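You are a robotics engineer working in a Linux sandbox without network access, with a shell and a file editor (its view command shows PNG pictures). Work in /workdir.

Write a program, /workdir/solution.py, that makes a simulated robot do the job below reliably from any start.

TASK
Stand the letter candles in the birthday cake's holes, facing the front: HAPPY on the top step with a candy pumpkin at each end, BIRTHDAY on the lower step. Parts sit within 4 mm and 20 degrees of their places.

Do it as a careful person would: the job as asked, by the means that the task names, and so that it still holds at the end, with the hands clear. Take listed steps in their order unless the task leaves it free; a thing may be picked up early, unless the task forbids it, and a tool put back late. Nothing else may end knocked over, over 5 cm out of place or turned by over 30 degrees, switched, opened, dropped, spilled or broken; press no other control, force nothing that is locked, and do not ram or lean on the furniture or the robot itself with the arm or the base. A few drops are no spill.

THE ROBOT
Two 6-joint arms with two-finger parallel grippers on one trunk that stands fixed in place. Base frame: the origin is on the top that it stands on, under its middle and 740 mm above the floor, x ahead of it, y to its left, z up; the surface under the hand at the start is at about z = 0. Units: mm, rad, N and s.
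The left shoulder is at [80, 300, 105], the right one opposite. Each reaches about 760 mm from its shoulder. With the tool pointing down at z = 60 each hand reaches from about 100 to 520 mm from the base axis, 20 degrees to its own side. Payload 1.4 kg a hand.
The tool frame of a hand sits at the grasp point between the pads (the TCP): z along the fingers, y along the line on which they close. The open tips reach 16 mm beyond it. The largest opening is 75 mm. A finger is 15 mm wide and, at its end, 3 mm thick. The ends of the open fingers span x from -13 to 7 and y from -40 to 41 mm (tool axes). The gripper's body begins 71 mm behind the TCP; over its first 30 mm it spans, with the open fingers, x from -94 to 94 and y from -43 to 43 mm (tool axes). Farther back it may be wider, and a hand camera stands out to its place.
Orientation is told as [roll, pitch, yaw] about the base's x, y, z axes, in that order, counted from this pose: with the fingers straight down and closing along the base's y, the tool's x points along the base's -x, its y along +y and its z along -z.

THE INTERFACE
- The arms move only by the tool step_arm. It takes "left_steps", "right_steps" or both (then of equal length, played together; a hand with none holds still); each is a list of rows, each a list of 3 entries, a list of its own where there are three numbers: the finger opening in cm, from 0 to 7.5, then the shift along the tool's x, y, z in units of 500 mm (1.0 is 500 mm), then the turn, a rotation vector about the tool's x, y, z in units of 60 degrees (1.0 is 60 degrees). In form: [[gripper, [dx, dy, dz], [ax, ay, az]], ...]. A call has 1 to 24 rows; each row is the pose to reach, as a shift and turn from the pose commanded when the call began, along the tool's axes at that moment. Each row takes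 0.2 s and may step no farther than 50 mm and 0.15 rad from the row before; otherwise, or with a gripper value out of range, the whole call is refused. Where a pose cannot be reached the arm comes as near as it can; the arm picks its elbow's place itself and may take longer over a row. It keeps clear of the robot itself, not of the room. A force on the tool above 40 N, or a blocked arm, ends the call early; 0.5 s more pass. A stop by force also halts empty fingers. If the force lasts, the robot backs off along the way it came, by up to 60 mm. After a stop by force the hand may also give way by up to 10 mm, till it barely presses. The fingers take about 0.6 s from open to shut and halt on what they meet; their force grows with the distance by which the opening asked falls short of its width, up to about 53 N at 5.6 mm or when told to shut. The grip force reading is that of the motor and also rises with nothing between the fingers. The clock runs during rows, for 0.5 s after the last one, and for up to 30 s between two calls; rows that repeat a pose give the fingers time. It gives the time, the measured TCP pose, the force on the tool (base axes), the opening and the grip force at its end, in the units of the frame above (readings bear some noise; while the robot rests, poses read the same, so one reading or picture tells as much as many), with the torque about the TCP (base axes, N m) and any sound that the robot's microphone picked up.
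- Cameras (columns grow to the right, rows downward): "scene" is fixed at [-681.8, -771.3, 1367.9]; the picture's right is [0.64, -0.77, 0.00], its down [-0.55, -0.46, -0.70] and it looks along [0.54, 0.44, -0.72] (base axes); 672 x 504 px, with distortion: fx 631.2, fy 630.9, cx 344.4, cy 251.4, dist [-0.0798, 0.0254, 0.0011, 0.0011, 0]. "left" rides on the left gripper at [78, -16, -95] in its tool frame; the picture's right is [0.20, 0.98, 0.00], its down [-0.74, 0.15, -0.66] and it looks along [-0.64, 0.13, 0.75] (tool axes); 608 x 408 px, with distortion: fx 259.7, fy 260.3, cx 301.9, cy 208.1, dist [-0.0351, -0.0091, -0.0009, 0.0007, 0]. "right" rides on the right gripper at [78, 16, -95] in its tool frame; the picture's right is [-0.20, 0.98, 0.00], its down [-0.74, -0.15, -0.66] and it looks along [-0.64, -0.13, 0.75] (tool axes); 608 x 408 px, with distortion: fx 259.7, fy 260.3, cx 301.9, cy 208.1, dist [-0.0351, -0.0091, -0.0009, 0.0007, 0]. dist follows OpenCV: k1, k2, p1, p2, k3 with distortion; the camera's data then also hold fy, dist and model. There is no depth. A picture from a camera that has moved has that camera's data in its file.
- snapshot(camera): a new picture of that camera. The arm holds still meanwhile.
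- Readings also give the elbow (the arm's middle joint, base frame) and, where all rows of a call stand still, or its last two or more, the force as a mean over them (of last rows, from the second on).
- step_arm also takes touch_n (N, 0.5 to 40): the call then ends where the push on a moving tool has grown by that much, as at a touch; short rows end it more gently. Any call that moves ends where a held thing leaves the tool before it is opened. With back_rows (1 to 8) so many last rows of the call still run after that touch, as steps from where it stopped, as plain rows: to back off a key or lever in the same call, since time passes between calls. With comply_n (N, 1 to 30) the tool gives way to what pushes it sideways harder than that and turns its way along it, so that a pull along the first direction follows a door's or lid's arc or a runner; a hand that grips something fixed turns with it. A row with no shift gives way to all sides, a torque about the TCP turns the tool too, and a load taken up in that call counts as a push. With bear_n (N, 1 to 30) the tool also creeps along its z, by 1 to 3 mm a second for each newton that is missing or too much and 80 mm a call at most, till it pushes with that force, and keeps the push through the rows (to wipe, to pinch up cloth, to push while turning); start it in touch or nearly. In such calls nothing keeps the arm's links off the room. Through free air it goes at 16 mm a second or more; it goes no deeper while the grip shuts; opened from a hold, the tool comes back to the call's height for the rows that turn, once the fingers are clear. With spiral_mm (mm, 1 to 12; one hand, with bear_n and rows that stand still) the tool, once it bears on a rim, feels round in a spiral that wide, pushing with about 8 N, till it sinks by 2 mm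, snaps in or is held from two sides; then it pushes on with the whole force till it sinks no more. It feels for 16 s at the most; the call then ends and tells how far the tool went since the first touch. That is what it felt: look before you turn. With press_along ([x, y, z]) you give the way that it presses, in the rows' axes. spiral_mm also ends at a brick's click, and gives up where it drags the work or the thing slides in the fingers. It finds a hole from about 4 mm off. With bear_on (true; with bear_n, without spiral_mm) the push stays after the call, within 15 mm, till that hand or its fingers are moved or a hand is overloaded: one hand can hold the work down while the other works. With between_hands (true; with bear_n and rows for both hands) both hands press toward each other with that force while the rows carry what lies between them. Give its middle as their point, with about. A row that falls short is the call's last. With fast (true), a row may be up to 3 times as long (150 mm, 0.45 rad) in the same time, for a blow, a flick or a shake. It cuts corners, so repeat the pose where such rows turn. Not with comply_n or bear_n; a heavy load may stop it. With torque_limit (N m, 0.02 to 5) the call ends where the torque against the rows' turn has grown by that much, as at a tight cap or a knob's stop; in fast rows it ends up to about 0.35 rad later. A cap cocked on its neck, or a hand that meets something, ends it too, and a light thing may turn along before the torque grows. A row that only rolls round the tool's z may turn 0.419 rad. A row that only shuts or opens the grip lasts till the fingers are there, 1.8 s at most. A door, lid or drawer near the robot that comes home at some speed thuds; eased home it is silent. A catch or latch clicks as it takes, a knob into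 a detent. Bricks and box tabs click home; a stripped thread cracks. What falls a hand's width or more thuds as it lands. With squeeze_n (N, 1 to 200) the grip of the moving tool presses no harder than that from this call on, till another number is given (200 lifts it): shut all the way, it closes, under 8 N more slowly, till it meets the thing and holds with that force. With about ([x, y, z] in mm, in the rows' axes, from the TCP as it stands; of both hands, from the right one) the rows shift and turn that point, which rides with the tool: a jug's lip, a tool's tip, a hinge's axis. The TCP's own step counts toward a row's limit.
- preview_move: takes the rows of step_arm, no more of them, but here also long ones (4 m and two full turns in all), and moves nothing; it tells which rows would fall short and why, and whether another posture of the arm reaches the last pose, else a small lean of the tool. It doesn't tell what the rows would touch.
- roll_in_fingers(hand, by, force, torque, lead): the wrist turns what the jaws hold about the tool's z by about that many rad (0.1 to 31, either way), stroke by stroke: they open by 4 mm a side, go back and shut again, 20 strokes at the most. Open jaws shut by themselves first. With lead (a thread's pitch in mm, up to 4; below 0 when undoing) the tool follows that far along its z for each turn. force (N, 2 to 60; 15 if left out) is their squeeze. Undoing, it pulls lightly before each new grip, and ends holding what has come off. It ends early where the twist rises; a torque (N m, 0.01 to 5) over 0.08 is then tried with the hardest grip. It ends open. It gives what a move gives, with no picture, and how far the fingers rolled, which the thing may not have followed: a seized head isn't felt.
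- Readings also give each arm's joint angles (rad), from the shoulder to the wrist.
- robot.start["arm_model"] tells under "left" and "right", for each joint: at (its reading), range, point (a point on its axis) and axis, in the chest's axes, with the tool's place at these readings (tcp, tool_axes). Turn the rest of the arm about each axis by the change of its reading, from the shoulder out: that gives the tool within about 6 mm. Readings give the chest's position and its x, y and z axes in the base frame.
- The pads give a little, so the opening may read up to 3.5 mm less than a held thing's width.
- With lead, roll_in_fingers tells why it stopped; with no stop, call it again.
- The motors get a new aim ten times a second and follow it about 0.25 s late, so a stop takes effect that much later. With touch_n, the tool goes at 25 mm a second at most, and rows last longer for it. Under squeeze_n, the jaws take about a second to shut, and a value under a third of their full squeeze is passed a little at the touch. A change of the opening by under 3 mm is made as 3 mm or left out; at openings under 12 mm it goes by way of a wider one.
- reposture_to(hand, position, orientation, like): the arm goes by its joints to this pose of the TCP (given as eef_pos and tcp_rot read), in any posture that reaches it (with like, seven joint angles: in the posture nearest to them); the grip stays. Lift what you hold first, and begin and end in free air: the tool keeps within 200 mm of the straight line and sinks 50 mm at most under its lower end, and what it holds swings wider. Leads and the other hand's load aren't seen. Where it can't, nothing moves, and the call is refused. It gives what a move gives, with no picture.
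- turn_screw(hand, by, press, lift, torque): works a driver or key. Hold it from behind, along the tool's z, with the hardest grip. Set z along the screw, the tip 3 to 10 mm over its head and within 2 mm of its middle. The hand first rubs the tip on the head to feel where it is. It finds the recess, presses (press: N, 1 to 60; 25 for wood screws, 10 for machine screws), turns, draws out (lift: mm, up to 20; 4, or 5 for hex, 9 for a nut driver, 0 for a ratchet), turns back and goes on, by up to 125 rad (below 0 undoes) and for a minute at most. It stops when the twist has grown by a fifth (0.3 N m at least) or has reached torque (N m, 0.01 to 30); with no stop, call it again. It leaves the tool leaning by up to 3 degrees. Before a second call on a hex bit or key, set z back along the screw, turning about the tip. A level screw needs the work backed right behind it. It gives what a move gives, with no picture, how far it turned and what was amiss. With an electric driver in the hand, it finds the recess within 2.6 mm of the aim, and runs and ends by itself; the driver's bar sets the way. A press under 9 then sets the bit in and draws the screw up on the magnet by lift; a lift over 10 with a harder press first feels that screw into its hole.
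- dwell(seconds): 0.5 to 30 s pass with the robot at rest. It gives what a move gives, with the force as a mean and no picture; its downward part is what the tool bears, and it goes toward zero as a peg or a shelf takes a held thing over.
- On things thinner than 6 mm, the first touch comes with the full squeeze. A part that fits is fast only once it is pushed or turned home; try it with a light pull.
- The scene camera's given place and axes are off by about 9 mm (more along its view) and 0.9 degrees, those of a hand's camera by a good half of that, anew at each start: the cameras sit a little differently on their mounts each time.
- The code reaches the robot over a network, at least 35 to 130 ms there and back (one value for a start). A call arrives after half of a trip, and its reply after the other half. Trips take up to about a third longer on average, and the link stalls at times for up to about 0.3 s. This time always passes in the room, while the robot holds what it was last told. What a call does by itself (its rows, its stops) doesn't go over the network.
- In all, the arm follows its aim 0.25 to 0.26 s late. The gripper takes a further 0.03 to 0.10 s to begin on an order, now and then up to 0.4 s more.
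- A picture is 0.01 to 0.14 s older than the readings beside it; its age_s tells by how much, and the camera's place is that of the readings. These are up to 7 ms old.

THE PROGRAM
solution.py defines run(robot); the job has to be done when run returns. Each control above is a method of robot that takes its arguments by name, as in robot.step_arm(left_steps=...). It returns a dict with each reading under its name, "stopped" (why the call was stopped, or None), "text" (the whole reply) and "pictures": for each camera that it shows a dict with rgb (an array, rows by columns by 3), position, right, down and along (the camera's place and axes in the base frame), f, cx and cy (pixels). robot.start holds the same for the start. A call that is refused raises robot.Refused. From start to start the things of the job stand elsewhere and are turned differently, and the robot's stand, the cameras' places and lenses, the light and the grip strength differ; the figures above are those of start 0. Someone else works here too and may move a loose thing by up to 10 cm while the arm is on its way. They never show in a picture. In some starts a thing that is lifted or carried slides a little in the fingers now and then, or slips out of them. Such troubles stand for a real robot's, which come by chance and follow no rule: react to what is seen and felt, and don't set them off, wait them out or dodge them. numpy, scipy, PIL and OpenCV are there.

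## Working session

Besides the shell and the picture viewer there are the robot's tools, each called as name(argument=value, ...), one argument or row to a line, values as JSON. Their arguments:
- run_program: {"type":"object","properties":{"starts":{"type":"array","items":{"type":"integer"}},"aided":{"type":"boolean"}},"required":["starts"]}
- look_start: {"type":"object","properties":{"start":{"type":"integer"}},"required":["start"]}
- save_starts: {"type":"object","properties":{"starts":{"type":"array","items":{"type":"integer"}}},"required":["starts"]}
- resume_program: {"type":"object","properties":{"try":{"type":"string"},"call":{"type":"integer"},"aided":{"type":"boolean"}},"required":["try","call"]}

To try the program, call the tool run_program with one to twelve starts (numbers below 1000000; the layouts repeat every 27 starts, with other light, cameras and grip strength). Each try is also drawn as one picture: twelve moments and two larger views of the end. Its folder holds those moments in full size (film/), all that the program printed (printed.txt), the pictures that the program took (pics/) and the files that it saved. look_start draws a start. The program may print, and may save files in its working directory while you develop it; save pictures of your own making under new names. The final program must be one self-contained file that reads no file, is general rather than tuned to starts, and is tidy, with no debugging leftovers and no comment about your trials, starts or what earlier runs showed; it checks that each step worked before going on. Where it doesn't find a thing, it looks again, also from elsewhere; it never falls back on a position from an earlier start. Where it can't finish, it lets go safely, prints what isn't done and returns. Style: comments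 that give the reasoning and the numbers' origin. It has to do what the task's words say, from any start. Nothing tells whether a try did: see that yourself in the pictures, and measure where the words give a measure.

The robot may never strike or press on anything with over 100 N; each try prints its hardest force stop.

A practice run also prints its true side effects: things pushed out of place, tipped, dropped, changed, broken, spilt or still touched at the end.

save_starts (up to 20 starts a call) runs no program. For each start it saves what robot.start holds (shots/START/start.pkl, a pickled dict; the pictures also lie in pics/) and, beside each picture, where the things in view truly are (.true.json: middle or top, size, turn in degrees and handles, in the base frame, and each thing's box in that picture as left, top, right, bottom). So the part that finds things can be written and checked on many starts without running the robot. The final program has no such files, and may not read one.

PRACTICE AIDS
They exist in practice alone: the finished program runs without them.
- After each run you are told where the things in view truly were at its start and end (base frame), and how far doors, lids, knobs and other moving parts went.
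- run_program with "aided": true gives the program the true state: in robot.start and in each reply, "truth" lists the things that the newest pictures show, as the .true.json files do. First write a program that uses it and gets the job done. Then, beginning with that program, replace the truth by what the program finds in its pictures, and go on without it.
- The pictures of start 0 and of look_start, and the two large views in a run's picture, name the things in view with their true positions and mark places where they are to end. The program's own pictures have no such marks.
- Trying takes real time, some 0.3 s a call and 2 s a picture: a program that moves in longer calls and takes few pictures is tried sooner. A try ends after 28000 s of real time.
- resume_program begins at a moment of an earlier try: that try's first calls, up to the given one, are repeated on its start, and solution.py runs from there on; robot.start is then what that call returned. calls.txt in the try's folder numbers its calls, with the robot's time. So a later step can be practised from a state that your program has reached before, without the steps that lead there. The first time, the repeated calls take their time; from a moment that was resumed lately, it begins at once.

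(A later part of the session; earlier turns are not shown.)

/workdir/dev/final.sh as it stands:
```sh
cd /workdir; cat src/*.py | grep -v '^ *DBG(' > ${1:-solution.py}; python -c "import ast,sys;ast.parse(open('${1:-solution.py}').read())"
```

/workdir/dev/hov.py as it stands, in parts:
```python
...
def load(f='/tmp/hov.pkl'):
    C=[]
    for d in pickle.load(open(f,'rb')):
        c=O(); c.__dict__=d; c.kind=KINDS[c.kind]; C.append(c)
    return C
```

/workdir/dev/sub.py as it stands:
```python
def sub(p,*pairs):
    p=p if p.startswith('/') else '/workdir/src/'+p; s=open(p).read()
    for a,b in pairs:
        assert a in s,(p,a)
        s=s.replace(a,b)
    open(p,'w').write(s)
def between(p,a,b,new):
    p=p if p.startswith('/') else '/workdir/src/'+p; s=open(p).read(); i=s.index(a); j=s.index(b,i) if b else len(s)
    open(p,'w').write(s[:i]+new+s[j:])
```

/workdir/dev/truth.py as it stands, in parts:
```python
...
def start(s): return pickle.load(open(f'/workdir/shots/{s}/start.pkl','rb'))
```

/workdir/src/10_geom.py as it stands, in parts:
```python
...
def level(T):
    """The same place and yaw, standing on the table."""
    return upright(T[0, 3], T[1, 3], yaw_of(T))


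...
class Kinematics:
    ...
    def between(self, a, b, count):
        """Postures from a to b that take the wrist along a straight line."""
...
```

View /workdir/view/a.png

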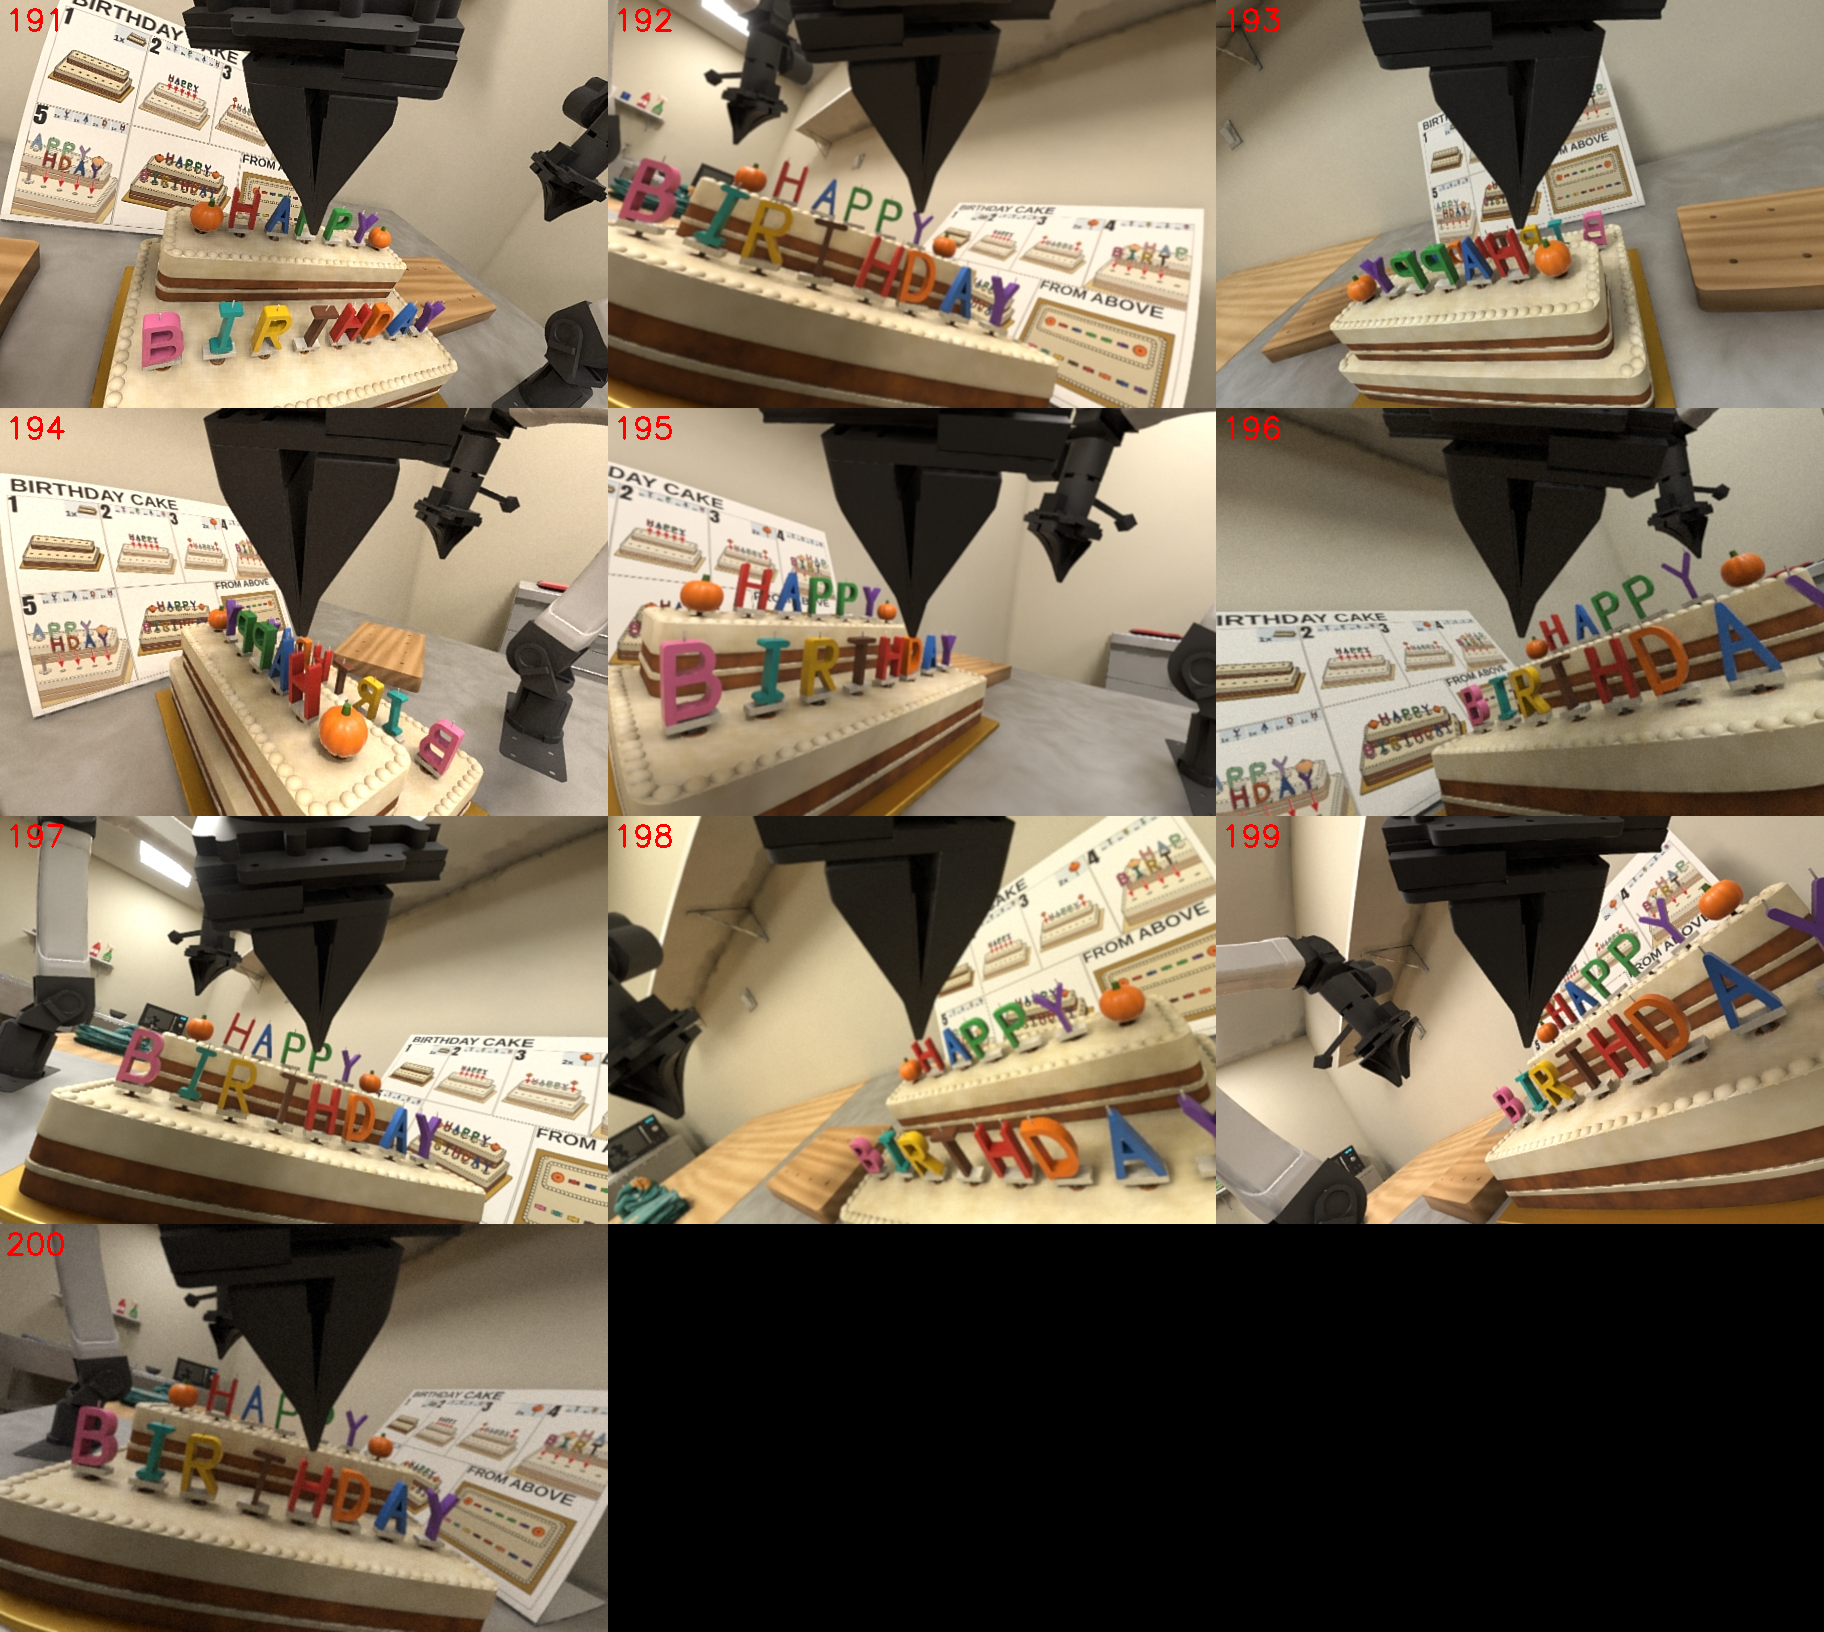

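```bash
cd /workdir; cmp solution.py runs/030_start198/solution.py && echo "file is the one that ran"; grep -nE "open\(|pickle|imwrite|imread|truth|DBG|_MISS|sleep" solution.py; grep -niE "trial|earlier|practice|start [0-9]|layout|debug" solution.py; grep -n "print(" solution.py
python - <<'EOF'
import ast,collections
t=ast.parse(open('/workdir/solution.py').read())
used=collections.Counter()
for n in ast.walk(t):
    if isinstance(n,ast.Name) and isinstance(n.ctx,ast.Load): used[n.id]+=1
    if isinstance(n,ast.Attribute) and isinstance(n.ctx,ast.Load): used[n.attr]+=1
defs=[n.name for n in ast.walk(t) if isinstance(n,(ast.FunctionDef,ast.ClassDef))]+[x.id for n in t.body if isinstance(n,ast.Assign) for y in n.targets for x in ast.walk(y) if isinstance(x,ast.Name)]
print('unused:',[d for d in defs if not used[d] and not d.startswith('__')])
EOF
for d in runs/030_*; do echo "$d: $(grep -c Trying $d/printed.txt) retries"; done
```

```text
file is the one that ran
1979:        print(f"Trying again: {trouble}")
2038:        print(f"Stopped: {trouble}")
2041:    print("Not done: " + ", ".join(undone) if undone else "All 15 parts stand in their holes.")
unused: ['level']
runs/030_start191: 0 retries
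runs/030_start192: 0 retries
runs/030_start193: 1 retries
runs/030_start194: 3 retries
runs/030_start195: 0 retries
runs/030_start196: 1 retries
runs/030_start197: 0 retries
runs/030_start198: 0 retries
runs/030_start199: 0 retries
runs/030_start200: 1 retries
```

```bash
cd /workdir; grep -n "\blevel\b" solution.py; grep -n -B3 -A8 "def level\|^level" solution.py
```

```text
116:def level(T):
302:    """Points round a level rectangle with rounded corners: (points, along, outward)."""
547:    """Edge points on a level circle round each hole."""
1138:MOVED = spread_of(100, 100, 2, 0.01, 0.01, 1)  # wherever it is put, it stands level on the table
1204:    """Where a ray from the camera meets a level of a thing at the pose T, in the thing's frame."""
113-    return (a + math.pi) % (2 * math.pi) - math.pi
114-
115-
116:def level(T):
117-    """The same place and yaw, standing on the table."""
118-    return upright(T[0, 3], T[1, 3], yaw_of(T))
119-
120-
121-def read_pose(reply, hand):
122-    """The tool's pose as a reply gives it."""
123-    roll, pitch, yaw = reply[hand + "_tcp_rot"]
124-    R = rot([0, 0, yaw]) @ rot([0, pitch, 0]) @ rot([roll, 0, 0]) @ DOWN
```

```bash
cd /workdir/dev; python - <<'EOF'
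from sub import *
between('10_geom.py','def level(T):','def read_pose','')
EOF
cd ..; sh dev/final.sh; diff dev/final_030.py solution.py; python -c "import solution"; rm -rf __pycache__; cp solution.py dev/final_031.py
```

```text
116,120d115
< def level(T):
<     """The same place and yaw, standing on the table."""
<     return upright(T[0, 3], T[1, 3], yaw_of(T))
< 
< 
```

run_program(
  starts=[201,202,203,204,205,206,207,208,209,210],
)

```text
start 201: the program ran to its end; ended at 1669 s after 1126 calls; force stops 0; side effects: none; picture: runs/031_start201/film.png
truly, at the start (base frame, mm): birthday cake middle [178.0, 25.0, 52.0], turned -90.0 degrees; candy pumpkin middle [255.0, 350.0, 31.0], turned -77.0 degrees; letter h candle middle [189.0, -284.0, 37.0], turned -82.0 degrees; letter a candle middle [163.0, 452.0, 37.0], turned -81.0 degrees; letter p candle middle [281.0, -314.0, 37.0], turned -77.0 degrees; letter p candle middle [182.0, 285.0, 37.0], turned -74.0 degrees; letter y candle middle [249.0, -207.0, 37.0], turned -66.0 degrees; candy pumpkin middle [221.0, -391.0, 31.0], turned -82.0 degrees; letter b candle middle [176.0, 341.0, 37.0], turned -81.0 degrees; letter i candle middle [297.0, -368.0, 37.0], turned -77.0 degrees; letter r candle middle [249.0, 405.0, 37.0], turned -74.0 degrees; letter t candle middle [173.0, -230.0, 37.0], turned -66.0 degrees; letter h candle middle [265.0, -261.0, 37.0], turned -82.0 degrees; letter d candle middle [169.0, 397.0, 37.0], turned -81.0 degrees; letter a candle middle [261.0, 294.0, 37.0], turned -88.0 degrees; letter y candle middle [243.0, 461.0, 37.0], turned -74.0 degrees
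truly, at the end (base frame, mm): birthday cake middle [178.0, 25.0, 52.0], turned -90.0 degrees; candy pumpkin middle [221.0, 128.0, 111.0], turned -83.0 degrees; letter h candle middle [221.0, 95.0, 117.0], turned -90.0 degrees; letter a candle middle [219.0, 61.0, 117.0], turned -90.0 degrees; letter p candle middle [220.0, 27.0, 117.0], turned -90.0 degrees; letter p candle middle [221.0, -7.0, 117.0], turned -90.0 degrees; letter y candle middle [219.0, -41.0, 117.0], turned -90.0 degrees; candy pumpkin middle [219.0, -76.0, 111.0], turned -10.0 degrees; letter b candle middle [135.0, 146.0, 71.0], turned -91.0 degrees; letter i candle middle [135.0, 111.0, 71.0], turned -91.0 degrees; letter r candle middle [135.0, 75.0, 71.0], turned -90.0 degrees; letter t candle middle [134.0, 41.0, 71.0], turned -90.0 degrees; letter h candle middle [134.0, 10.0, 71.0], turned -90.0 degrees; letter d candle middle [134.0, -25.0, 71.0], turned -90.0 degrees; letter a candle middle [134.0, -58.0, 71.0], turned -90.0 degrees; letter y candle middle [133.0, -95.0, 71.0], turned -91.0 degrees
All 15 parts stand in their holes.

start 202: the program ran to its end; ended at 2506 s after 1637 calls; force stops 0; side effects: none; picture: runs/031_start202/film.png
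truly, at the start (base frame, mm): birthday cake middle [337.0, -101.0, 52.0], turned -164.0 degrees; candy pumpkin middle [406.0, 178.0, 31.0], turned -75.0 degrees; letter h candle middle [343.0, -421.0, 37.0], turned -102.0 degrees; letter a candle middle [311.0, 278.0, 37.0], turned -79.0 degrees; letter p candle middle [421.0, -480.0, 37.0], turned -97.0 degrees; letter y candle middle [426.0, -368.0, 37.0], turned -86.0 degrees; candy pumpkin middle [338.0, -532.0, 31.0], turned -102.0 degrees; letter b candle middle [327.0, 167.0, 37.0], turned -79.0 degrees; letter i candle middle [418.0, -536.0, 37.0], turned -97.0 degrees; letter r candle middle [398.0, 234.0, 37.0], turned -72.0 degrees; letter t candle middle [346.0, -365.0, 37.0], turned -86.0 degrees; letter h candle middle [423.0, -424.0, 37.0], turned -102.0 degrees; letter d candle middle [319.0, 222.0, 37.0], turned -79.0 degrees; letter a candle middle [414.0, 123.0, 37.0], turned -86.0 degrees; letter y candle middle [390.0, 289.0, 37.0], turned -72.0 degrees; candle block middle [362.0, 200.0, 14.0], turned -82.0 degrees
truly, at the end (base frame, mm): birthday cake middle [337.0, -101.0, 52.0], turned -164.0 degrees; candy pumpkin middle [252.0, -168.0, 111.0], turned -66.0 degrees; letter h candle middle [416.0, -123.0, 117.0], turned -166.0 degrees; letter a candle middle [383.0, -133.0, 117.0], turned -165.0 degrees; letter p candle middle [350.0, -140.0, 117.0], turned -163.0 degrees; letter p candle middle [317.0, -149.0, 117.0], turned -159.0 degrees; letter y candle middle [282.0, -159.0, 117.0], turned -166.0 degrees; candy pumpkin middle [446.0, -113.0, 110.0], turned -56.0 degrees; letter b candle middle [442.0, -27.0, 71.0], turned -165.0 degrees; letter i candle middle [407.0, -34.0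, 71.0], turned -162.0 degrees; letter r candle middle [376.0, -44.0, 71.0], turned -164.0 degrees; letter t candle middle [340.0, -55.0, 71.0], turned -164.0 degrees; letter h candle middle [309.0, -63.0, 71.0], turned -164.0 degrees; letter d candle middle [278.0, -73.0, 71.0], turned -165.0 degrees; letter a candle middle [242.0, -83.0, 71.0], turned -164.0 degrees; letter y candle middle [212.0, -91.0, 71.0], turned -164.0 degrees
Trying again: the left arm was stopped: out of reach
Trying again: the left arm was stopped: out of reach
Trying again: the left arm was stopped: out of reach
Trying again: the right hand finds no place to watch from
Trying again: the right hand finds no place to watch from
All 15 parts stand in their holes.

start 203: the program ran to its end; ended at 1551 s after 1081 calls; force stops 0; side effects: none; picture: runs/031_start203/film.png
truly, at the start (base frame, mm): birthday cake middle [332.0, -67.0, 52.0], turned -87.0 degrees; candy pumpkin middle [449.0, 230.0, 31.0], turned -88.0 degrees; letter h candle middle [300.0, -365.0, 37.0], turned -102.0 degrees; letter a candle middle [379.0, 349.0, 37.0], turned -92.0 degrees; letter p candle middle [377.0, -425.0, 37.0], turned -97.0 degrees; letter p candle middle [364.0, 182.0, 37.0], turned -85.0 degrees; letter y candle middle [383.0, -313.0, 37.0], turned -86.0 degrees; candy pumpkin middle [294.0, -477.0, 31.0], turned -102.0 degrees; letter b candle middle [369.0, 238.0, 37.0], turned -92.0 degrees; letter i candle middle [374.0, -481.0, 37.0], turned -97.0 degrees; letter r candle middle [454.0, 286.0, 37.0], turned -85.0 degrees; letter t candle middle [303.0, -309.0, 37.0], turned -86.0 degrees; letter h candle middle [380.0, -369.0, 37.0], turned -102.0 degrees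; letter d candle middle [374.0, 293.0, 37.0], turned -92.0 degrees; letter a candle middle [443.0, 174.0, 37.0], turned -99.0 degrees; letter y candle middle [459.0, 342.0, 37.0], turned -85.0 degrees
truly, at the end (base frame, mm): birthday cake middle [332.0, -67.0, 52.0], turned -87.0 degrees; candy pumpkin middle [369.0, 36.0, 111.0], turned -79.0 degrees; letter h candle middle [369.0, 1.0, 117.0], turned -88.0 degrees; letter a candle middle [374.0, -31.0, 117.0], turned -86.0 degrees; letter p candle middle [377.0, -97.0, 117.0], turned -87.0 degrees; letter p candle middle [373.0, -63.0, 117.0], turned -86.0 degrees; letter y candle middle [295.0, -187.0, 71.0], turned -87.0 degrees; candy pumpkin middle [380.0, -166.0, 111.0], turned 22.0 degrees; letter b candle middle [280.0, 51.0, 71.0], turned -86.0 degrees; letter i candle middle [284.0, 13.0, 71.0], turned -85.0 degrees; letter r candle middle [286.0, -17.0, 71.0], turned -87.0 degrees; letter t candle middle [286.0, -55.0, 71.0], turned -87.0 degrees; letter h candle middle [290.0, -88.0, 71.0], turned -88.0 degrees; letter d candle middle [291.0, -120.0, 71.0], turned -87.0 degrees; letter a candle middle [294.0, -155.0, 71.0], turned -87.0 degrees; letter y candle middle [376.0, -133.0, 117.0], turned -85.0 degrees
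All 15 parts stand in their holes.

start 204: the program ran to its end; ended at 2098 s after 1261 calls; force stops 1, the hardest at 40 N; side effects: none; picture: runs/031_start204/film.png
truly, at the start (base frame, mm): birthday cake middle [281.0, 8.0, 52.0], turned -180.0 degrees; candy pumpkin middle [356.0, 308.0, 31.0], turned -84.0 degrees; letter h candle middle [283.0, -301.0, 37.0], turned -79.0 degrees; letter a candle middle [277.0, 421.0, 37.0], turned -88.0 degrees; letter p candle middle [377.0, -325.0, 37.0], turned -74.0 degrees; letter p candle middle [275.0, 253.0, 37.0], turned -81.0 degrees; letter y candle middle [338.0, -220.0, 37.0], turned -63.0 degrees; candy pumpkin middle [321.0, -406.0, 31.0], turned -79.0 degrees; letter b candle middle [276.0, 309.0, 37.0], turned -88.0 degrees; letter i candle middle [396.0, -378.0, 37.0], turned -74.0 degrees; letter r candle middle [357.0, 364.0, 37.0], turned -81.0 degrees; letter t candle middle [263.0, -248.0, 37.0], turned -63.0 degrees; letter h candle middle [358.0, -273.0, 37.0], turned -79.0 degrees; letter d candle middle [277.0, 365.0, 37.0], turned -88.0 degrees; letter a candle middle [355.0, 252.0, 37.0], turned -95.0 degrees; letter y candle middle [357.0, 420.0, 37.0], turned -81.0 degrees
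truly, at the end (base frame, mm): birthday cake middle [281.0, 7.0, 52.0], turned -180.0 degrees; candy pumpkin middle [178.0, -36.0, 111.0], turned -173.0 degrees; letter h candle middle [351.0, -33.0, 117.0], turned -179.0 degrees; letter a candle middle [315.0, -36.0, 117.0], turned -180.0 degrees; letter p candle middle [249.0, -36.0, 117.0], turned 180.0 degrees; letter p candle middle [283.0, -34.0, 117.0], turned -179.0 degrees; letter y candle middle [163.0, 51.0, 71.0], turned -179.0 degrees; candy pumpkin middle [382.0, -35.0, 111.0], turned -70.0 degrees; letter b candle middle [401.0, 53.0, 71.0], turned -179.0 degrees; letter i candle middle [366.0, 52.0, 71.0], turned 180.0 degrees; letter r candle middle [333.0, 52.0, 71.0], turned -179.0 degrees; letter t candle middle [299.0, 51.0, 71.0], turned -180.0 degrees; letter h candle middle [265.0, 50.0, 71.0], turned -179.0 degrees; letter d candle middle [172.0, 120.0, 11.0], turned 21.0 degrees; letter a candle middle [196.0, 52.0, 71.0], turned -179.0 degrees; letter y candle middle [212.0, -36.0, 117.0], turned 179.0 degrees
Trying again: the P stands otherwise than planned
Trying again: the P stands otherwise than planned
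Trying again: the left arm was stopped: stopped in row 1 (left hand): the force on the tool passed its limit at 40 N (the readings are from after the stop); the commanded pose is now the measured one
Trying again: the D does not show where it stood
Not done: D (lower step)

start 205: the program ran to its end; ended at 1561 s after 1038 calls; force stops 0; side effects: none; picture: runs/031_start205/film.png
truly, at the start (base frame, mm): birthday cake middle [295.0, 38.0, 52.0], turned -92.0 degrees; candy pumpkin middle [353.0, 341.0, 31.0], turned -83.0 degrees; letter h candle middle [308.0, -266.0, 37.0], turned -133.0 degrees; letter a candle middle [272.0, 452.0, 37.0], turned -87.0 degrees; letter p candle middle [343.0, -357.0, 37.0], turned -128.0 degrees; letter p candle middle [273.0, 285.0, 37.0], turned -80.0 degrees; letter y candle middle [406.0, -265.0, 37.0], turned -117.0 degrees; candy pumpkin middle [245.0, -359.0, 31.0], turned -133.0 degrees; letter b candle middle [273.0, 341.0, 37.0], turned -87.0 degrees; letter i candle middle [311.0, -404.0, 37.0], turned -128.0 degrees; letter r candle middle [352.0, 397.0, 37.0], turned -80.0 degrees; letter t candle middle [340.0, -220.0, 37.0], turned -117.0 degrees; letter h candle middle [374.0, -311.0, 37.0], turned -133.0 degrees; letter d candle middle [272.0, 397.0, 37.0], turned -87.0 degrees; letter a candle middle [353.0, 285.0, 37.0], turned -94.0 degrees; letter y candle middle [352.0, 453.0, 37.0], turned -80.0 degrees
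truly, at the end (base frame, mm): birthday cake middle [295.0, 38.0, 52.0], turned -92.0 degrees; candy pumpkin middle [340.0, 139.0, 111.0], turned 65.0 degrees; letter h candle middle [338.0, 103.0, 117.0], turned -93.0 degrees; letter a candle middle [339.0, 73.0, 117.0], turned -92.0 degrees; letter p candle middle [336.0, 5.0, 117.0], turned -93.0 degrees; letter p candle middle [336.0, 38.0, 117.0], turned -92.0 degrees; letter y candle middle [335.0, -32.0, 117.0], turned -92.0 degrees; candy pumpkin middle [333.0, -64.0, 111.0], turned 17.0 degrees; letter b candle middle [255.0, 160.0, 71.0], turned -92.0 degrees; letter i candle middle [254.0, 123.0, 71.0], turned -93.0 degrees; letter r candle middle [253.0, 93.0, 71.0], turned -92.0 degrees; letter t candle middle [251.0, 58.0, 71.0], turned -92.0 degrees; letter h candle middle [249.0, 23.0, 71.0], turned -92.0 degrees; letter d candle middle [249.0, -10.0, 71.0], turned -92.0 degrees; letter a candle middle [248.0, -44.0, 71.0], turned -92.0 degrees; letter y candle middle [246.0, -78.0, 71.0], turned -92.0 degrees
All 15 parts stand in their holes.

start 206: the program ran to its end; ended at 1636 s after 1065 calls; force stops 0; side effects: none; picture: runs/031_start206/film.png
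truly, at the start (base frame, mm): birthday cake middle [323.0, 22.0, 52.0], turned -93.0 degrees; candy pumpkin middle [420.0, 344.0, 31.0], turned -78.0 degrees; letter h candle middle [365.0, -290.0, 37.0], turned -94.0 degrees; letter a candle middle [330.0, 448.0, 37.0], turned -82.0 degrees; letter p candle middle [449.0, -340.0, 37.0], turned -89.0 degrees; letter p candle middle [345.0, 281.0, 37.0], turned -75.0 degrees; letter y candle middle [440.0, -228.0, 37.0], turned -78.0 degrees; candy pumpkin middle [374.0, -402.0, 31.0], turned -94.0 degrees; letter b candle middle [340.0, 337.0, 37.0], turned -82.0 degrees; letter i candle middle [454.0, -396.0, 37.0], turned -89.0 degrees; letter r candle middle [415.0, 399.0, 37.0], turned -75.0 degrees; letter t candle middle [360.0, -235.0, 37.0], turned -78.0 degrees; letter h candle middle [445.0, -284.0, 37.0], turned -94.0 degrees; letter d candle middle [335.0, 392.0, 37.0], turned -82.0 degrees; letter a candle middle [425.0, 288.0, 37.0], turned -89.0 degrees; letter y candle middle [410.0, 455.0, 37.0], turned -75.0 degrees
truly, at the end (base frame, mm): birthday cake middle [324.0, 22.0, 52.0], turned -93.0 degrees; letter p candle middle [363.0, -12.0, 117.0], turned -85.0 degrees; letter p candle middle [365.0, 22.0, 117.0], turned -88.0 degrees; letter y candle middle [361.0, -48.0, 117.0], turned -96.0 degrees; candy pumpkin middle [359.0, -82.0, 110.0], turned 0.0 degrees; letter b candle middle [287.0, 145.0, 71.0], turned -105.0 degrees; letter i candle middle [284.0, 111.0, 71.0], turned -94.0 degrees; letter r candle middle [282.0, 77.0, 71.0], turned -81.0 degrees; letter t candle middle [279.0, 42.0, 71.0], turned -91.0 degrees; letter h candle middle [278.0, 6.0, 71.0], turned -94.0 degrees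; letter d candle middle [277.0, -26.0, 71.0], turned -93.0 degrees; letter a candle middle [277.0, -61.0, 71.0], turned -93.0 degrees; letter y candle middle [275.0, -96.0, 71.0], turned -93.0 degrees; candle block middle [378.0, 368.0, 14.0], turned -85.0 degrees; topper block middle [407.0, -315.0, 14.0], turned -85.0 degrees
All 15 parts stand in their holes.

start 207: the program ran to its end; ended at 1382 s after 972 calls; force stops 0; side effects: none; picture: runs/031_start207/film.png
truly, at the start (base frame, mm): birthday cake middle [223.0, -14.0, 52.0], turned -90.0 degrees; candy pumpkin middle [315.0, 300.0, 31.0], turned -79.0 degrees; letter h candle middle [206.0, -305.0, 37.0], turned -102.0 degrees; letter a candle middle [228.0, 407.0, 37.0], turned -83.0 degrees; letter p candle middle [282.0, -366.0, 37.0], turned -97.0 degrees; letter p candle middle [238.0, 240.0, 37.0], turned -76.0 degrees; letter y candle middle [289.0, -254.0, 37.0], turned -86.0 degrees; candy pumpkin middle [199.0, -417.0, 31.0], turned -102.0 degrees; letter b candle middle [235.0, 296.0, 37.0], turned -83.0 degrees; letter i candle middle [279.0, -422.0, 37.0], turned -97.0 degrees; letter r candle middle [311.0, 356.0, 37.0], turned -76.0 degrees; letter t candle middle [209.0, -249.0, 37.0], turned -86.0 degrees; letter h candle middle [286.0, -310.0, 37.0], turned -102.0 degrees; letter d candle middle [232.0, 351.0, 37.0], turned -83.0 degrees; letter a candle middle [318.0, 245.0, 37.0], turned -90.0 degrees; letter y candle middle [308.0, 412.0, 37.0], turned -76.0 degrees
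truly, at the end (base frame, mm): birthday cake middle [223.0, -14.0, 52.0], turned -90.0 degrees; candy pumpkin middle [264.0, 89.0, 111.0], turned 8.0 degrees; letter h candle middle [265.0, 56.0, 117.0], turned -90.0 degrees; letter a candle middle [179.0, -99.0, 71.0], turned -89.0 degrees; letter p candle middle [265.0, -12.0, 117.0], turned -90.0 degrees; letter p candle middle [265.0, -46.0, 117.0], turned -89.0 degrees; letter y candle middle [265.0, -81.0, 117.0], turned -89.0 degrees; candy pumpkin middle [266.0, -115.0, 111.0], turned 50.0 degrees; letter b candle middle [178.0, 106.0, 71.0], turned -89.0 degrees; letter i candle middle [179.0, 71.0, 71.0], turned -90.0 degrees; letter r candle middle [179.0, 38.0, 71.0], turned -90.0 degrees; letter t candle middle [179.0, 1.0, 71.0], turned -90.0 degrees; letter h candle middle [179.0, -32.0, 71.0], turned -90.0 degrees; letter d candle middle [180.0, -64.0, 71.0], turned -88.0 degrees; letter a candle middle [265.0, 22.0, 117.0], turned -89.0 degrees; letter y candle middle [180.0, -134.0, 71.0], turned -90.0 degrees
All 15 parts stand in their holes.

start 208: the program ran to its end; ended at 1436 s after 1011 calls; force stops 0; side effects: none; picture: runs/031_start208/film.png
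truly, at the start (base frame, mm): birthday cake middle [319.0, -20.0, 52.0], turned -85.0 degrees; candy pumpkin middle [436.0, 292.0, 31.0], turned -70.0 degrees; letter h candle middle [358.0, -322.0, 37.0], turned -133.0 degrees; letter a candle middle [333.0, 383.0, 37.0], turned -74.0 degrees; letter p candle middle [393.0, -413.0, 37.0], turned -128.0 degrees; letter p candle middle [370.0, 219.0, 37.0], turned -67.0 degrees; letter y candle middle [456.0, -320.0, 37.0], turned -117.0 degrees; candy pumpkin middle [295.0, -414.0, 31.0], turned -133.0 degrees; letter b candle middle [358.0, 274.0, 37.0], turned -74.0 degrees; letter i candle middle [362.0, -459.0, 37.0], turned -128.0 degrees; letter r candle middle [423.0, 346.0, 37.0], turned -67.0 degrees; letter t candle middle [390.0, -275.0, 37.0], turned -117.0 degrees; letter h candle middle [424.0, -367.0, 37.0], turned -133.0 degrees; letter d candle middle [345.0, 328.0, 37.0], turned -74.0 degrees; letter a candle middle [448.0, 237.0, 37.0], turned -81.0 degrees; letter y candle middle [411.0, 401.0, 37.0], turned -67.0 degrees
truly, at the end (base frame, mm): birthday cake middle [319.0, -20.0, 52.0], turned -85.0 degrees; candy pumpkin middle [352.0, 86.0, 111.0], turned -64.0 degrees; letter h candle middle [354.0, 52.0, 117.0], turned -85.0 degrees; letter a candle middle [283.0, -110.0, 71.0], turned -85.0 degrees; letter p candle middle [364.0, -48.0, 117.0], turned -85.0 degrees; letter p candle middle [360.0, -14.0, 117.0], turned -85.0 degrees; letter y candle middle [366.0, -82.0, 117.0], turned -85.0 degrees; candy pumpkin middle [370.0, -116.0, 111.0], turned 12.0 degrees; letter b candle middle [263.0, 97.0, 71.0], turned -83.0 degrees; letter i candle middle [268.0, 59.0, 71.0], turned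 -84.0 degrees; letter r candle middle [271.0, 28.0, 71.0], turned -85.0 degrees; letter t candle middle [274.0, -8.0, 71.0], turned -85.0 degrees; letter h candle middle [277.0, -42.0, 71.0], turned -85.0 degrees; letter d candle middle [279.0, -73.0, 71.0], turned -84.0 degrees; letter a candle middle [357.0, 20.0, 117.0], turned -85.0 degrees; letter y candle middle [286.0, -142.0, 71.0], turned -85.0 degrees
All 15 parts stand in their holes.

start 209: the program ran to its end; ended at 1759 s after 1187 calls; force stops 0; side effects: none; picture: runs/031_start209/film.png
truly, at the start (base frame, mm): birthday cake middle [236.0, -22.0, 52.0], turned -174.0 degrees; candy pumpkin middle [347.0, 252.0, 31.0], turned -79.0 degrees; letter h candle middle [251.0, -380.0, 37.0], turned -108.0 degrees; letter a candle middle [260.0, 358.0, 37.0], turned -83.0 degrees; letter p candle middle [322.0, -447.0, 37.0], turned -103.0 degrees; letter p candle middle [271.0, 191.0, 37.0], turned -76.0 degrees; letter y candle middle [338.0, -336.0, 37.0], turned -92.0 degrees; candy pumpkin middle [234.0, -491.0, 31.0], turned -108.0 degrees; letter b candle middle [267.0, 247.0, 37.0], turned -83.0 degrees; letter i candle middle [313.0, -502.0, 37.0], turned -103.0 degrees; letter r candle middle [344.0, 307.0, 37.0], turned -76.0 degrees; letter t candle middle [259.0, -324.0, 37.0], turned -92.0 degrees; letter h candle middle [330.0, -392.0, 37.0], turned -108.0 degrees; letter d candle middle [264.0, 302.0, 37.0], turned -83.0 degrees; letter a candle middle [351.0, 196.0, 37.0], turned -90.0 degrees; letter y candle middle [340.0, 363.0, 37.0], turned -76.0 degrees
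truly, at the end (base frame, mm): birthday cake middle [236.0, -22.0, 52.0], turned -174.0 degrees; candy pumpkin middle [139.0, -75.0, 111.0], turned -122.0 degrees; letter h candle middle [310.0, -55.0, 117.0], turned -174.0 degrees; letter a candle middle [276.0, -59.0, 117.0], turned -172.0 degrees; letter p candle middle [242.0, -63.0, 117.0], turned -173.0 degrees; letter p candle middle [209.0, -67.0, 117.0], turned -174.0 degrees; letter y candle middle [173.0, -70.0, 117.0], turned -169.0 degrees; candy pumpkin middle [342.0, -52.0, 111.0], turned -77.0 degrees; letter b candle middle [350.0, 33.0, 71.0], turned -174.0 degrees; letter i candle middle [317.0, 31.0, 71.0], turned -174.0 degrees; letter r candle middle [283.0, 27.0, 71.0], turned -173.0 degrees; letter t candle middle [250.0, 24.0, 71.0], turned -174.0 degrees; letter h candle middle [215.0, 21.0, 71.0], turned -174.0 degrees; letter d candle middle [182.0, 15.0, 71.0], turned -173.0 degrees; letter a candle middle [145.0, 13.0, 71.0], turned -173.0 degrees; letter y candle middle [115.0, 9.0, 71.0], turned 178.0 degrees
Trying again: the R stands otherwise than planned
All 15 parts stand in their holes.

start 210: the program ran to its end; ended at 2179 s after 1453 calls; force stops 0; side effects: none; picture: runs/031_start210/film.png
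truly, at the start (base frame, mm): birthday cake middle [341.0, -122.0, 52.0], turned -91.0 degrees; candy pumpkin middle [426.0, 160.0, 31.0], turned -96.0 degrees; letter h candle middle [310.0, -451.0, 37.0], turned -79.0 degrees; letter a candle middle [374.0, 288.0, 37.0], turned -100.0 degrees; letter p candle middle [405.0, -476.0, 37.0], turned -74.0 degrees; letter p candle middle [335.0, 124.0, 37.0], turned -93.0 degrees; letter y candle middle [366.0, -371.0, 37.0], turned -63.0 degrees; candy pumpkin middle [349.0, -556.0, 31.0], turned -79.0 degrees; letter b candle middle [348.0, 179.0, 37.0], turned -100.0 degrees; letter i candle middle [424.0, -528.0, 37.0], turned -74.0 degrees; letter r candle middle [439.0, 215.0, 37.0], turned -93.0 degrees; letter t candle middle [291.0, -398.0, 37.0], turned -63.0 degrees; letter h candle middle [385.0, -423.0, 37.0], turned -79.0 degrees; letter d candle middle [361.0, 233.0, 37.0], turned -100.0 degrees; letter a candle middle [413.0, 106.0, 37.0], turned -107.0 degrees; letter y candle middle [452.0, 269.0, 37.0], turned -93.0 degrees
truly, at the end (base frame, mm): birthday cake middle [341.0, -122.0, 52.0], turned -91.0 degrees; candy pumpkin middle [386.0, -22.0, 111.0], turned -82.0 degrees; letter h candle middle [385.0, -55.0, 117.0], turned -92.0 degrees; letter a candle middle [383.0, -87.0, 117.0], turned -90.0 degrees; letter p candle middle [382.0, -155.0, 117.0], turned -88.0 degrees; letter p candle middle [383.0, -121.0, 117.0], turned -90.0 degrees; letter y candle middle [294.0, -241.0, 71.0], turned -92.0 degrees; candy pumpkin middle [348.0, -557.0, 31.0], turned -78.0 degrees; letter b candle middle [300.0, 0.0, 71.0], turned -91.0 degrees; letter i candle middle [301.0, -36.0, 71.0],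 turned -91.0 degrees; letter r candle middle [298.0, -68.0, 71.0], turned -89.0 degrees; letter t candle middle [298.0, -102.0, 71.0], turned -91.0 degrees; letter h candle middle [298.0, -139.0, 71.0], turned -85.0 degrees; letter d candle middle [296.0, -170.0, 71.0], turned -91.0 degrees; letter a candle middle [296.0, -205.0, 71.0], turned -92.0 degrees; letter y candle middle [383.0, -192.0, 117.0], turned -93.0 degrees
Trying again: the pumpkin stands otherwise than planned
Not done: pumpkin (top step)
```

```bash
cd /workdir; python - <<'EOF'
import re
for s in (204,210):
    L=[l.split() for l in open(f'runs/031_start{s}/calls.txt')]
    out='';
    for l in L:
        out+= f' [{l[0]}]' if l[3]=='snapshot' else (' R%s '%l[0] if l[3]=='reposture_to' else '')
    i=[m.start() for m in re.finditer(' R\d',out)]
    print(s,[out[k:k+6] for k in i]); print(out[i[2]-120:i[2]+200])
EOF
ls runs/031_start204/pics | head -8; ls runs/031_start204/pics | wc -l; cat runs/031_start204/pics/$(ls runs/031_start204/pics | grep json | sed -n 20p); grep -a -n "" runs/028_start156/printed.txt | grep -a MOVE
```

```text
204 [' R1  R', ' R3  [', ' R144 ', ' R145 ', ' R156 ', ' R157 ', ' R1033', ' R1034', ' R1037', ' R1038', ' R1046', ' R1047']
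 [34] [49] [51] [58] [59] [61] [62] [67] [68] [79] [83] [88] [103] [105] [114] [115] [118] [119] [127] [128] [139] [142] R144  R145  [148] [153] R156  R157  [159] [164] [180] [182] [192] [193] [198] [199] [204] [205] [207] [208] [210] [211] [217] [218] [229] [232] [237] [253] [255] [264] [265] [270] [271] [277] [278] [
210 [' R1  R', ' R3  [', ' R658 ', ' R659 ']
 [559] [570] [573] [578] [593] [595] [605] [606] [611] [612] [617] [618] [624] [625] [630] [631] [639] [640] [652] [656] R658  R659  [661] [666] [681] [683] [693] [694] [697] [698] [703] [704] [713] [714] [727] [730] [735] [751] [753] [763] [764] [766] [767] [776] [777] [790] [793] [801] [821] [823] [834] [835] [837] [
000_left.json
000_left.png
000_right.json
000_right.png
000_scene.json
000_scene.png
008_left.json
008_left.png
524
{"position": [241.8, -22.3, 222.9], "right": [0.147, 0.987, 0.0655], "down": [0.4705, -0.128, 0.873], "along": [0.87, -0.0975, -0.4833], "f": 259.7, "cx": 301.9, "cy": 208.1, "fy": 260.3, "dist": [-0.0351, -0.0091, -0.0009, 0.0007, 0], "model": "radial", "age_s": 0.094}14:[27] MOVE hole 1 H cost 39.5 right tilt 20 cake [ 51. -44.  62.] -150
39:[85] MOVE hole 1 H cost 29.4 right tilt 20 cake [-68.  42. 108.] 0
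64:[157] MOVE hole 2 A cost 45.1 left tilt 20 cake [-119.  -44.   62.] -120
89:[217] MOVE hole 2 A cost 35.1 right tilt 26 cake [-34.  42. 108.] 0
123:[301] MOVE hole 3 P cost 29.5 right tilt 26 cake [  0.  42. 108.] 0
148:[362] MOVE hole 4 P cost 18.7 right tilt 0 cake [ 34.  42. 108.] 0
176:[430] MOVE hole 5 Y cost 31.7 left tilt 20 cake [-119.  -44.   62.] -120
204:[500] MOVE hole 5 Y cost 23.2 right tilt 20 cake [ 68.  42. 108.] 0
235:[583] MOVE hole 0 pumpkin cost 35.0 left tilt 26 cake [-102.   42.  108.] -90
260:[643] MOVE hole 6 pumpkin cost 16.9 right tilt 20 cake [102.  42. 108.] 0
285:[708] MOVE hole 7 B cost 10.0 left tilt 20 cake [-119.  -44.   62.] 0
310:[769] MOVE hole 8 I cost 20.0 right tilt 20 cake [-51. -44.  62.] 60
338:[836] MOVE hole 8 I cost 10.0 left tilt 20 cake [-85. -44.  62.] 0
369:[916] MOVE hole 9 R cost 10.8 left tilt 20 cake [-51. -44.  62.] 0
394:[984] MOVE hole 10 T cost 20.4 right tilt 20 cake [ 17. -44.  62.] -150
419:[1047] MOVE hole 10 T cost 10.4 right tilt 20 cake [-17. -44.  62.] 0
449:[1126] MOVE hole 11 H cost 19.6 right tilt 0 cake [ 17. -44.  62.] 6
474:[1191] MOVE hole 12 D cost 24.7 left tilt 20 block [-84.  40.  28.] 120
499:[1252] MOVE hole 12 D cost 11.7 right tilt 32 cake [ 51. -44.  62.] 0
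524:[1314] MOVE hole 13 A cost 23.8 left tilt 20 block [-84.  40.  28.] 150
549:[1369] MOVE hole 13 A cost 10.8 right tilt 26 cake [ 85. -44.  62.] 0
574:[1442] MOVE hole 14 Y cost 10.8 right tilt 14 cake [119. -44.  62.] 0<stdin>:7: SyntaxWarning: invalid escape sequence '\d'
```

```bash
cd /workdir; python - <<'EOF'
import cv2,glob,os,json,numpy as np
ims=[]
def get(s,lo,hi):
    L=[l.split() for l in open(f'runs/031_start{s}/calls.txt')]
    sn=[int(l[0]) for l in L if l[3]=='snapshot']
    F=sorted(glob.glob(f'runs/031_start{s}/pics/*.png'),key=lambda f:int(os.path.basename(f).split('_')[0]))[3:]
    print(len(sn),len(F))
    for c,f in zip(sn,F):
        if lo<=c<=hi:
            im=np.ascontiguousarray(cv2.imread(f)[::-1,::-1]); cv2.putText(im,f'{s}:{c} {f.split("_")[-1][:-4]}',(5,25),0,.8,(0,0,255),2); ims.append(im); print(s,c,f,json.load(open(f[:-3]+'json'))['position'])
    print([' '.join(l) for l in L if lo+20<=int(l[0])<=hi] if s==204 else '')
get(204,1000,1046); get(210,650,662)
ims=ims[-12:]; ims+=[ims[0]*0]*(-len(ims)%3)
cv2.imwrite('view/a.png',np.vstack([np.hstack(ims[i:i+3]) for i in range(0,len(ims),3)]))
EOF
```

```text
259 259
204 1003 runs/031_start204/pics/1061_right.png [157.5, 64.2, 171.4]
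204 1004 runs/031_start204/pics/1062_left.png [165.3, 306.7, 217.8]
204 1017 runs/031_start204/pics/1076_left.png [165.3, 306.5, 217.8]
204 1021 runs/031_start204/pics/1080_left.png [285.7, 191.0, 168.0]
204 1026 runs/031_start204/pics/1085_left.png [298.3, 250.6, 148.1]
204 1040 runs/031_start204/pics/1099_left.png [251.5, 493.5, 206.6]
204 1044 runs/031_start204/pics/1103_left.png [257.0, 443.0, 188.7]
['1020 1591.2 s step_arm', '1021 1591.3 s snapshot', '1022 1594.1 s step_arm', '1023 1595.2 s step_arm', '1024 1596.2 s step_arm', '1025 1597.2 s step_arm', '1026 1597.3 s snapshot', '1027 1599.2 s step_arm', '1028 1600.4 s step_arm', '1029 1601.5 s step_arm', '1030 1602.5 s step_arm', '1031 1603.5 s step_arm', '1032 1604.7 s step_arm', '1033 1605.6 s reposture_to', '1034 1606.5 s reposture_to', '1035 1612.2 s step_arm', '1036 1615.0 s step_arm', '1037 1615.8 s reposture_to', '1038 1616.7 s reposture_to', '1039 1619.6 s step_arm', '1040 1619.7 s snapshot', '1041 1622.1 s step_arm', '1042 1623.1 s step_arm', '1043 1624.2 s step_arm', '1044 1624.3 s snapshot', '1045 1627.8 s step_arm', '1046 1628.7 s reposture_to']
272 272
210 652 runs/031_start210/pics/701_right.png [249.7, -159.1, 127.2]
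210 656 runs/031_start210/pics/705_right.png [185.4, -522.5, 179.4]
210 661 runs/031_start210/pics/710_left.png [362.1, 321.0, 169.3]
```

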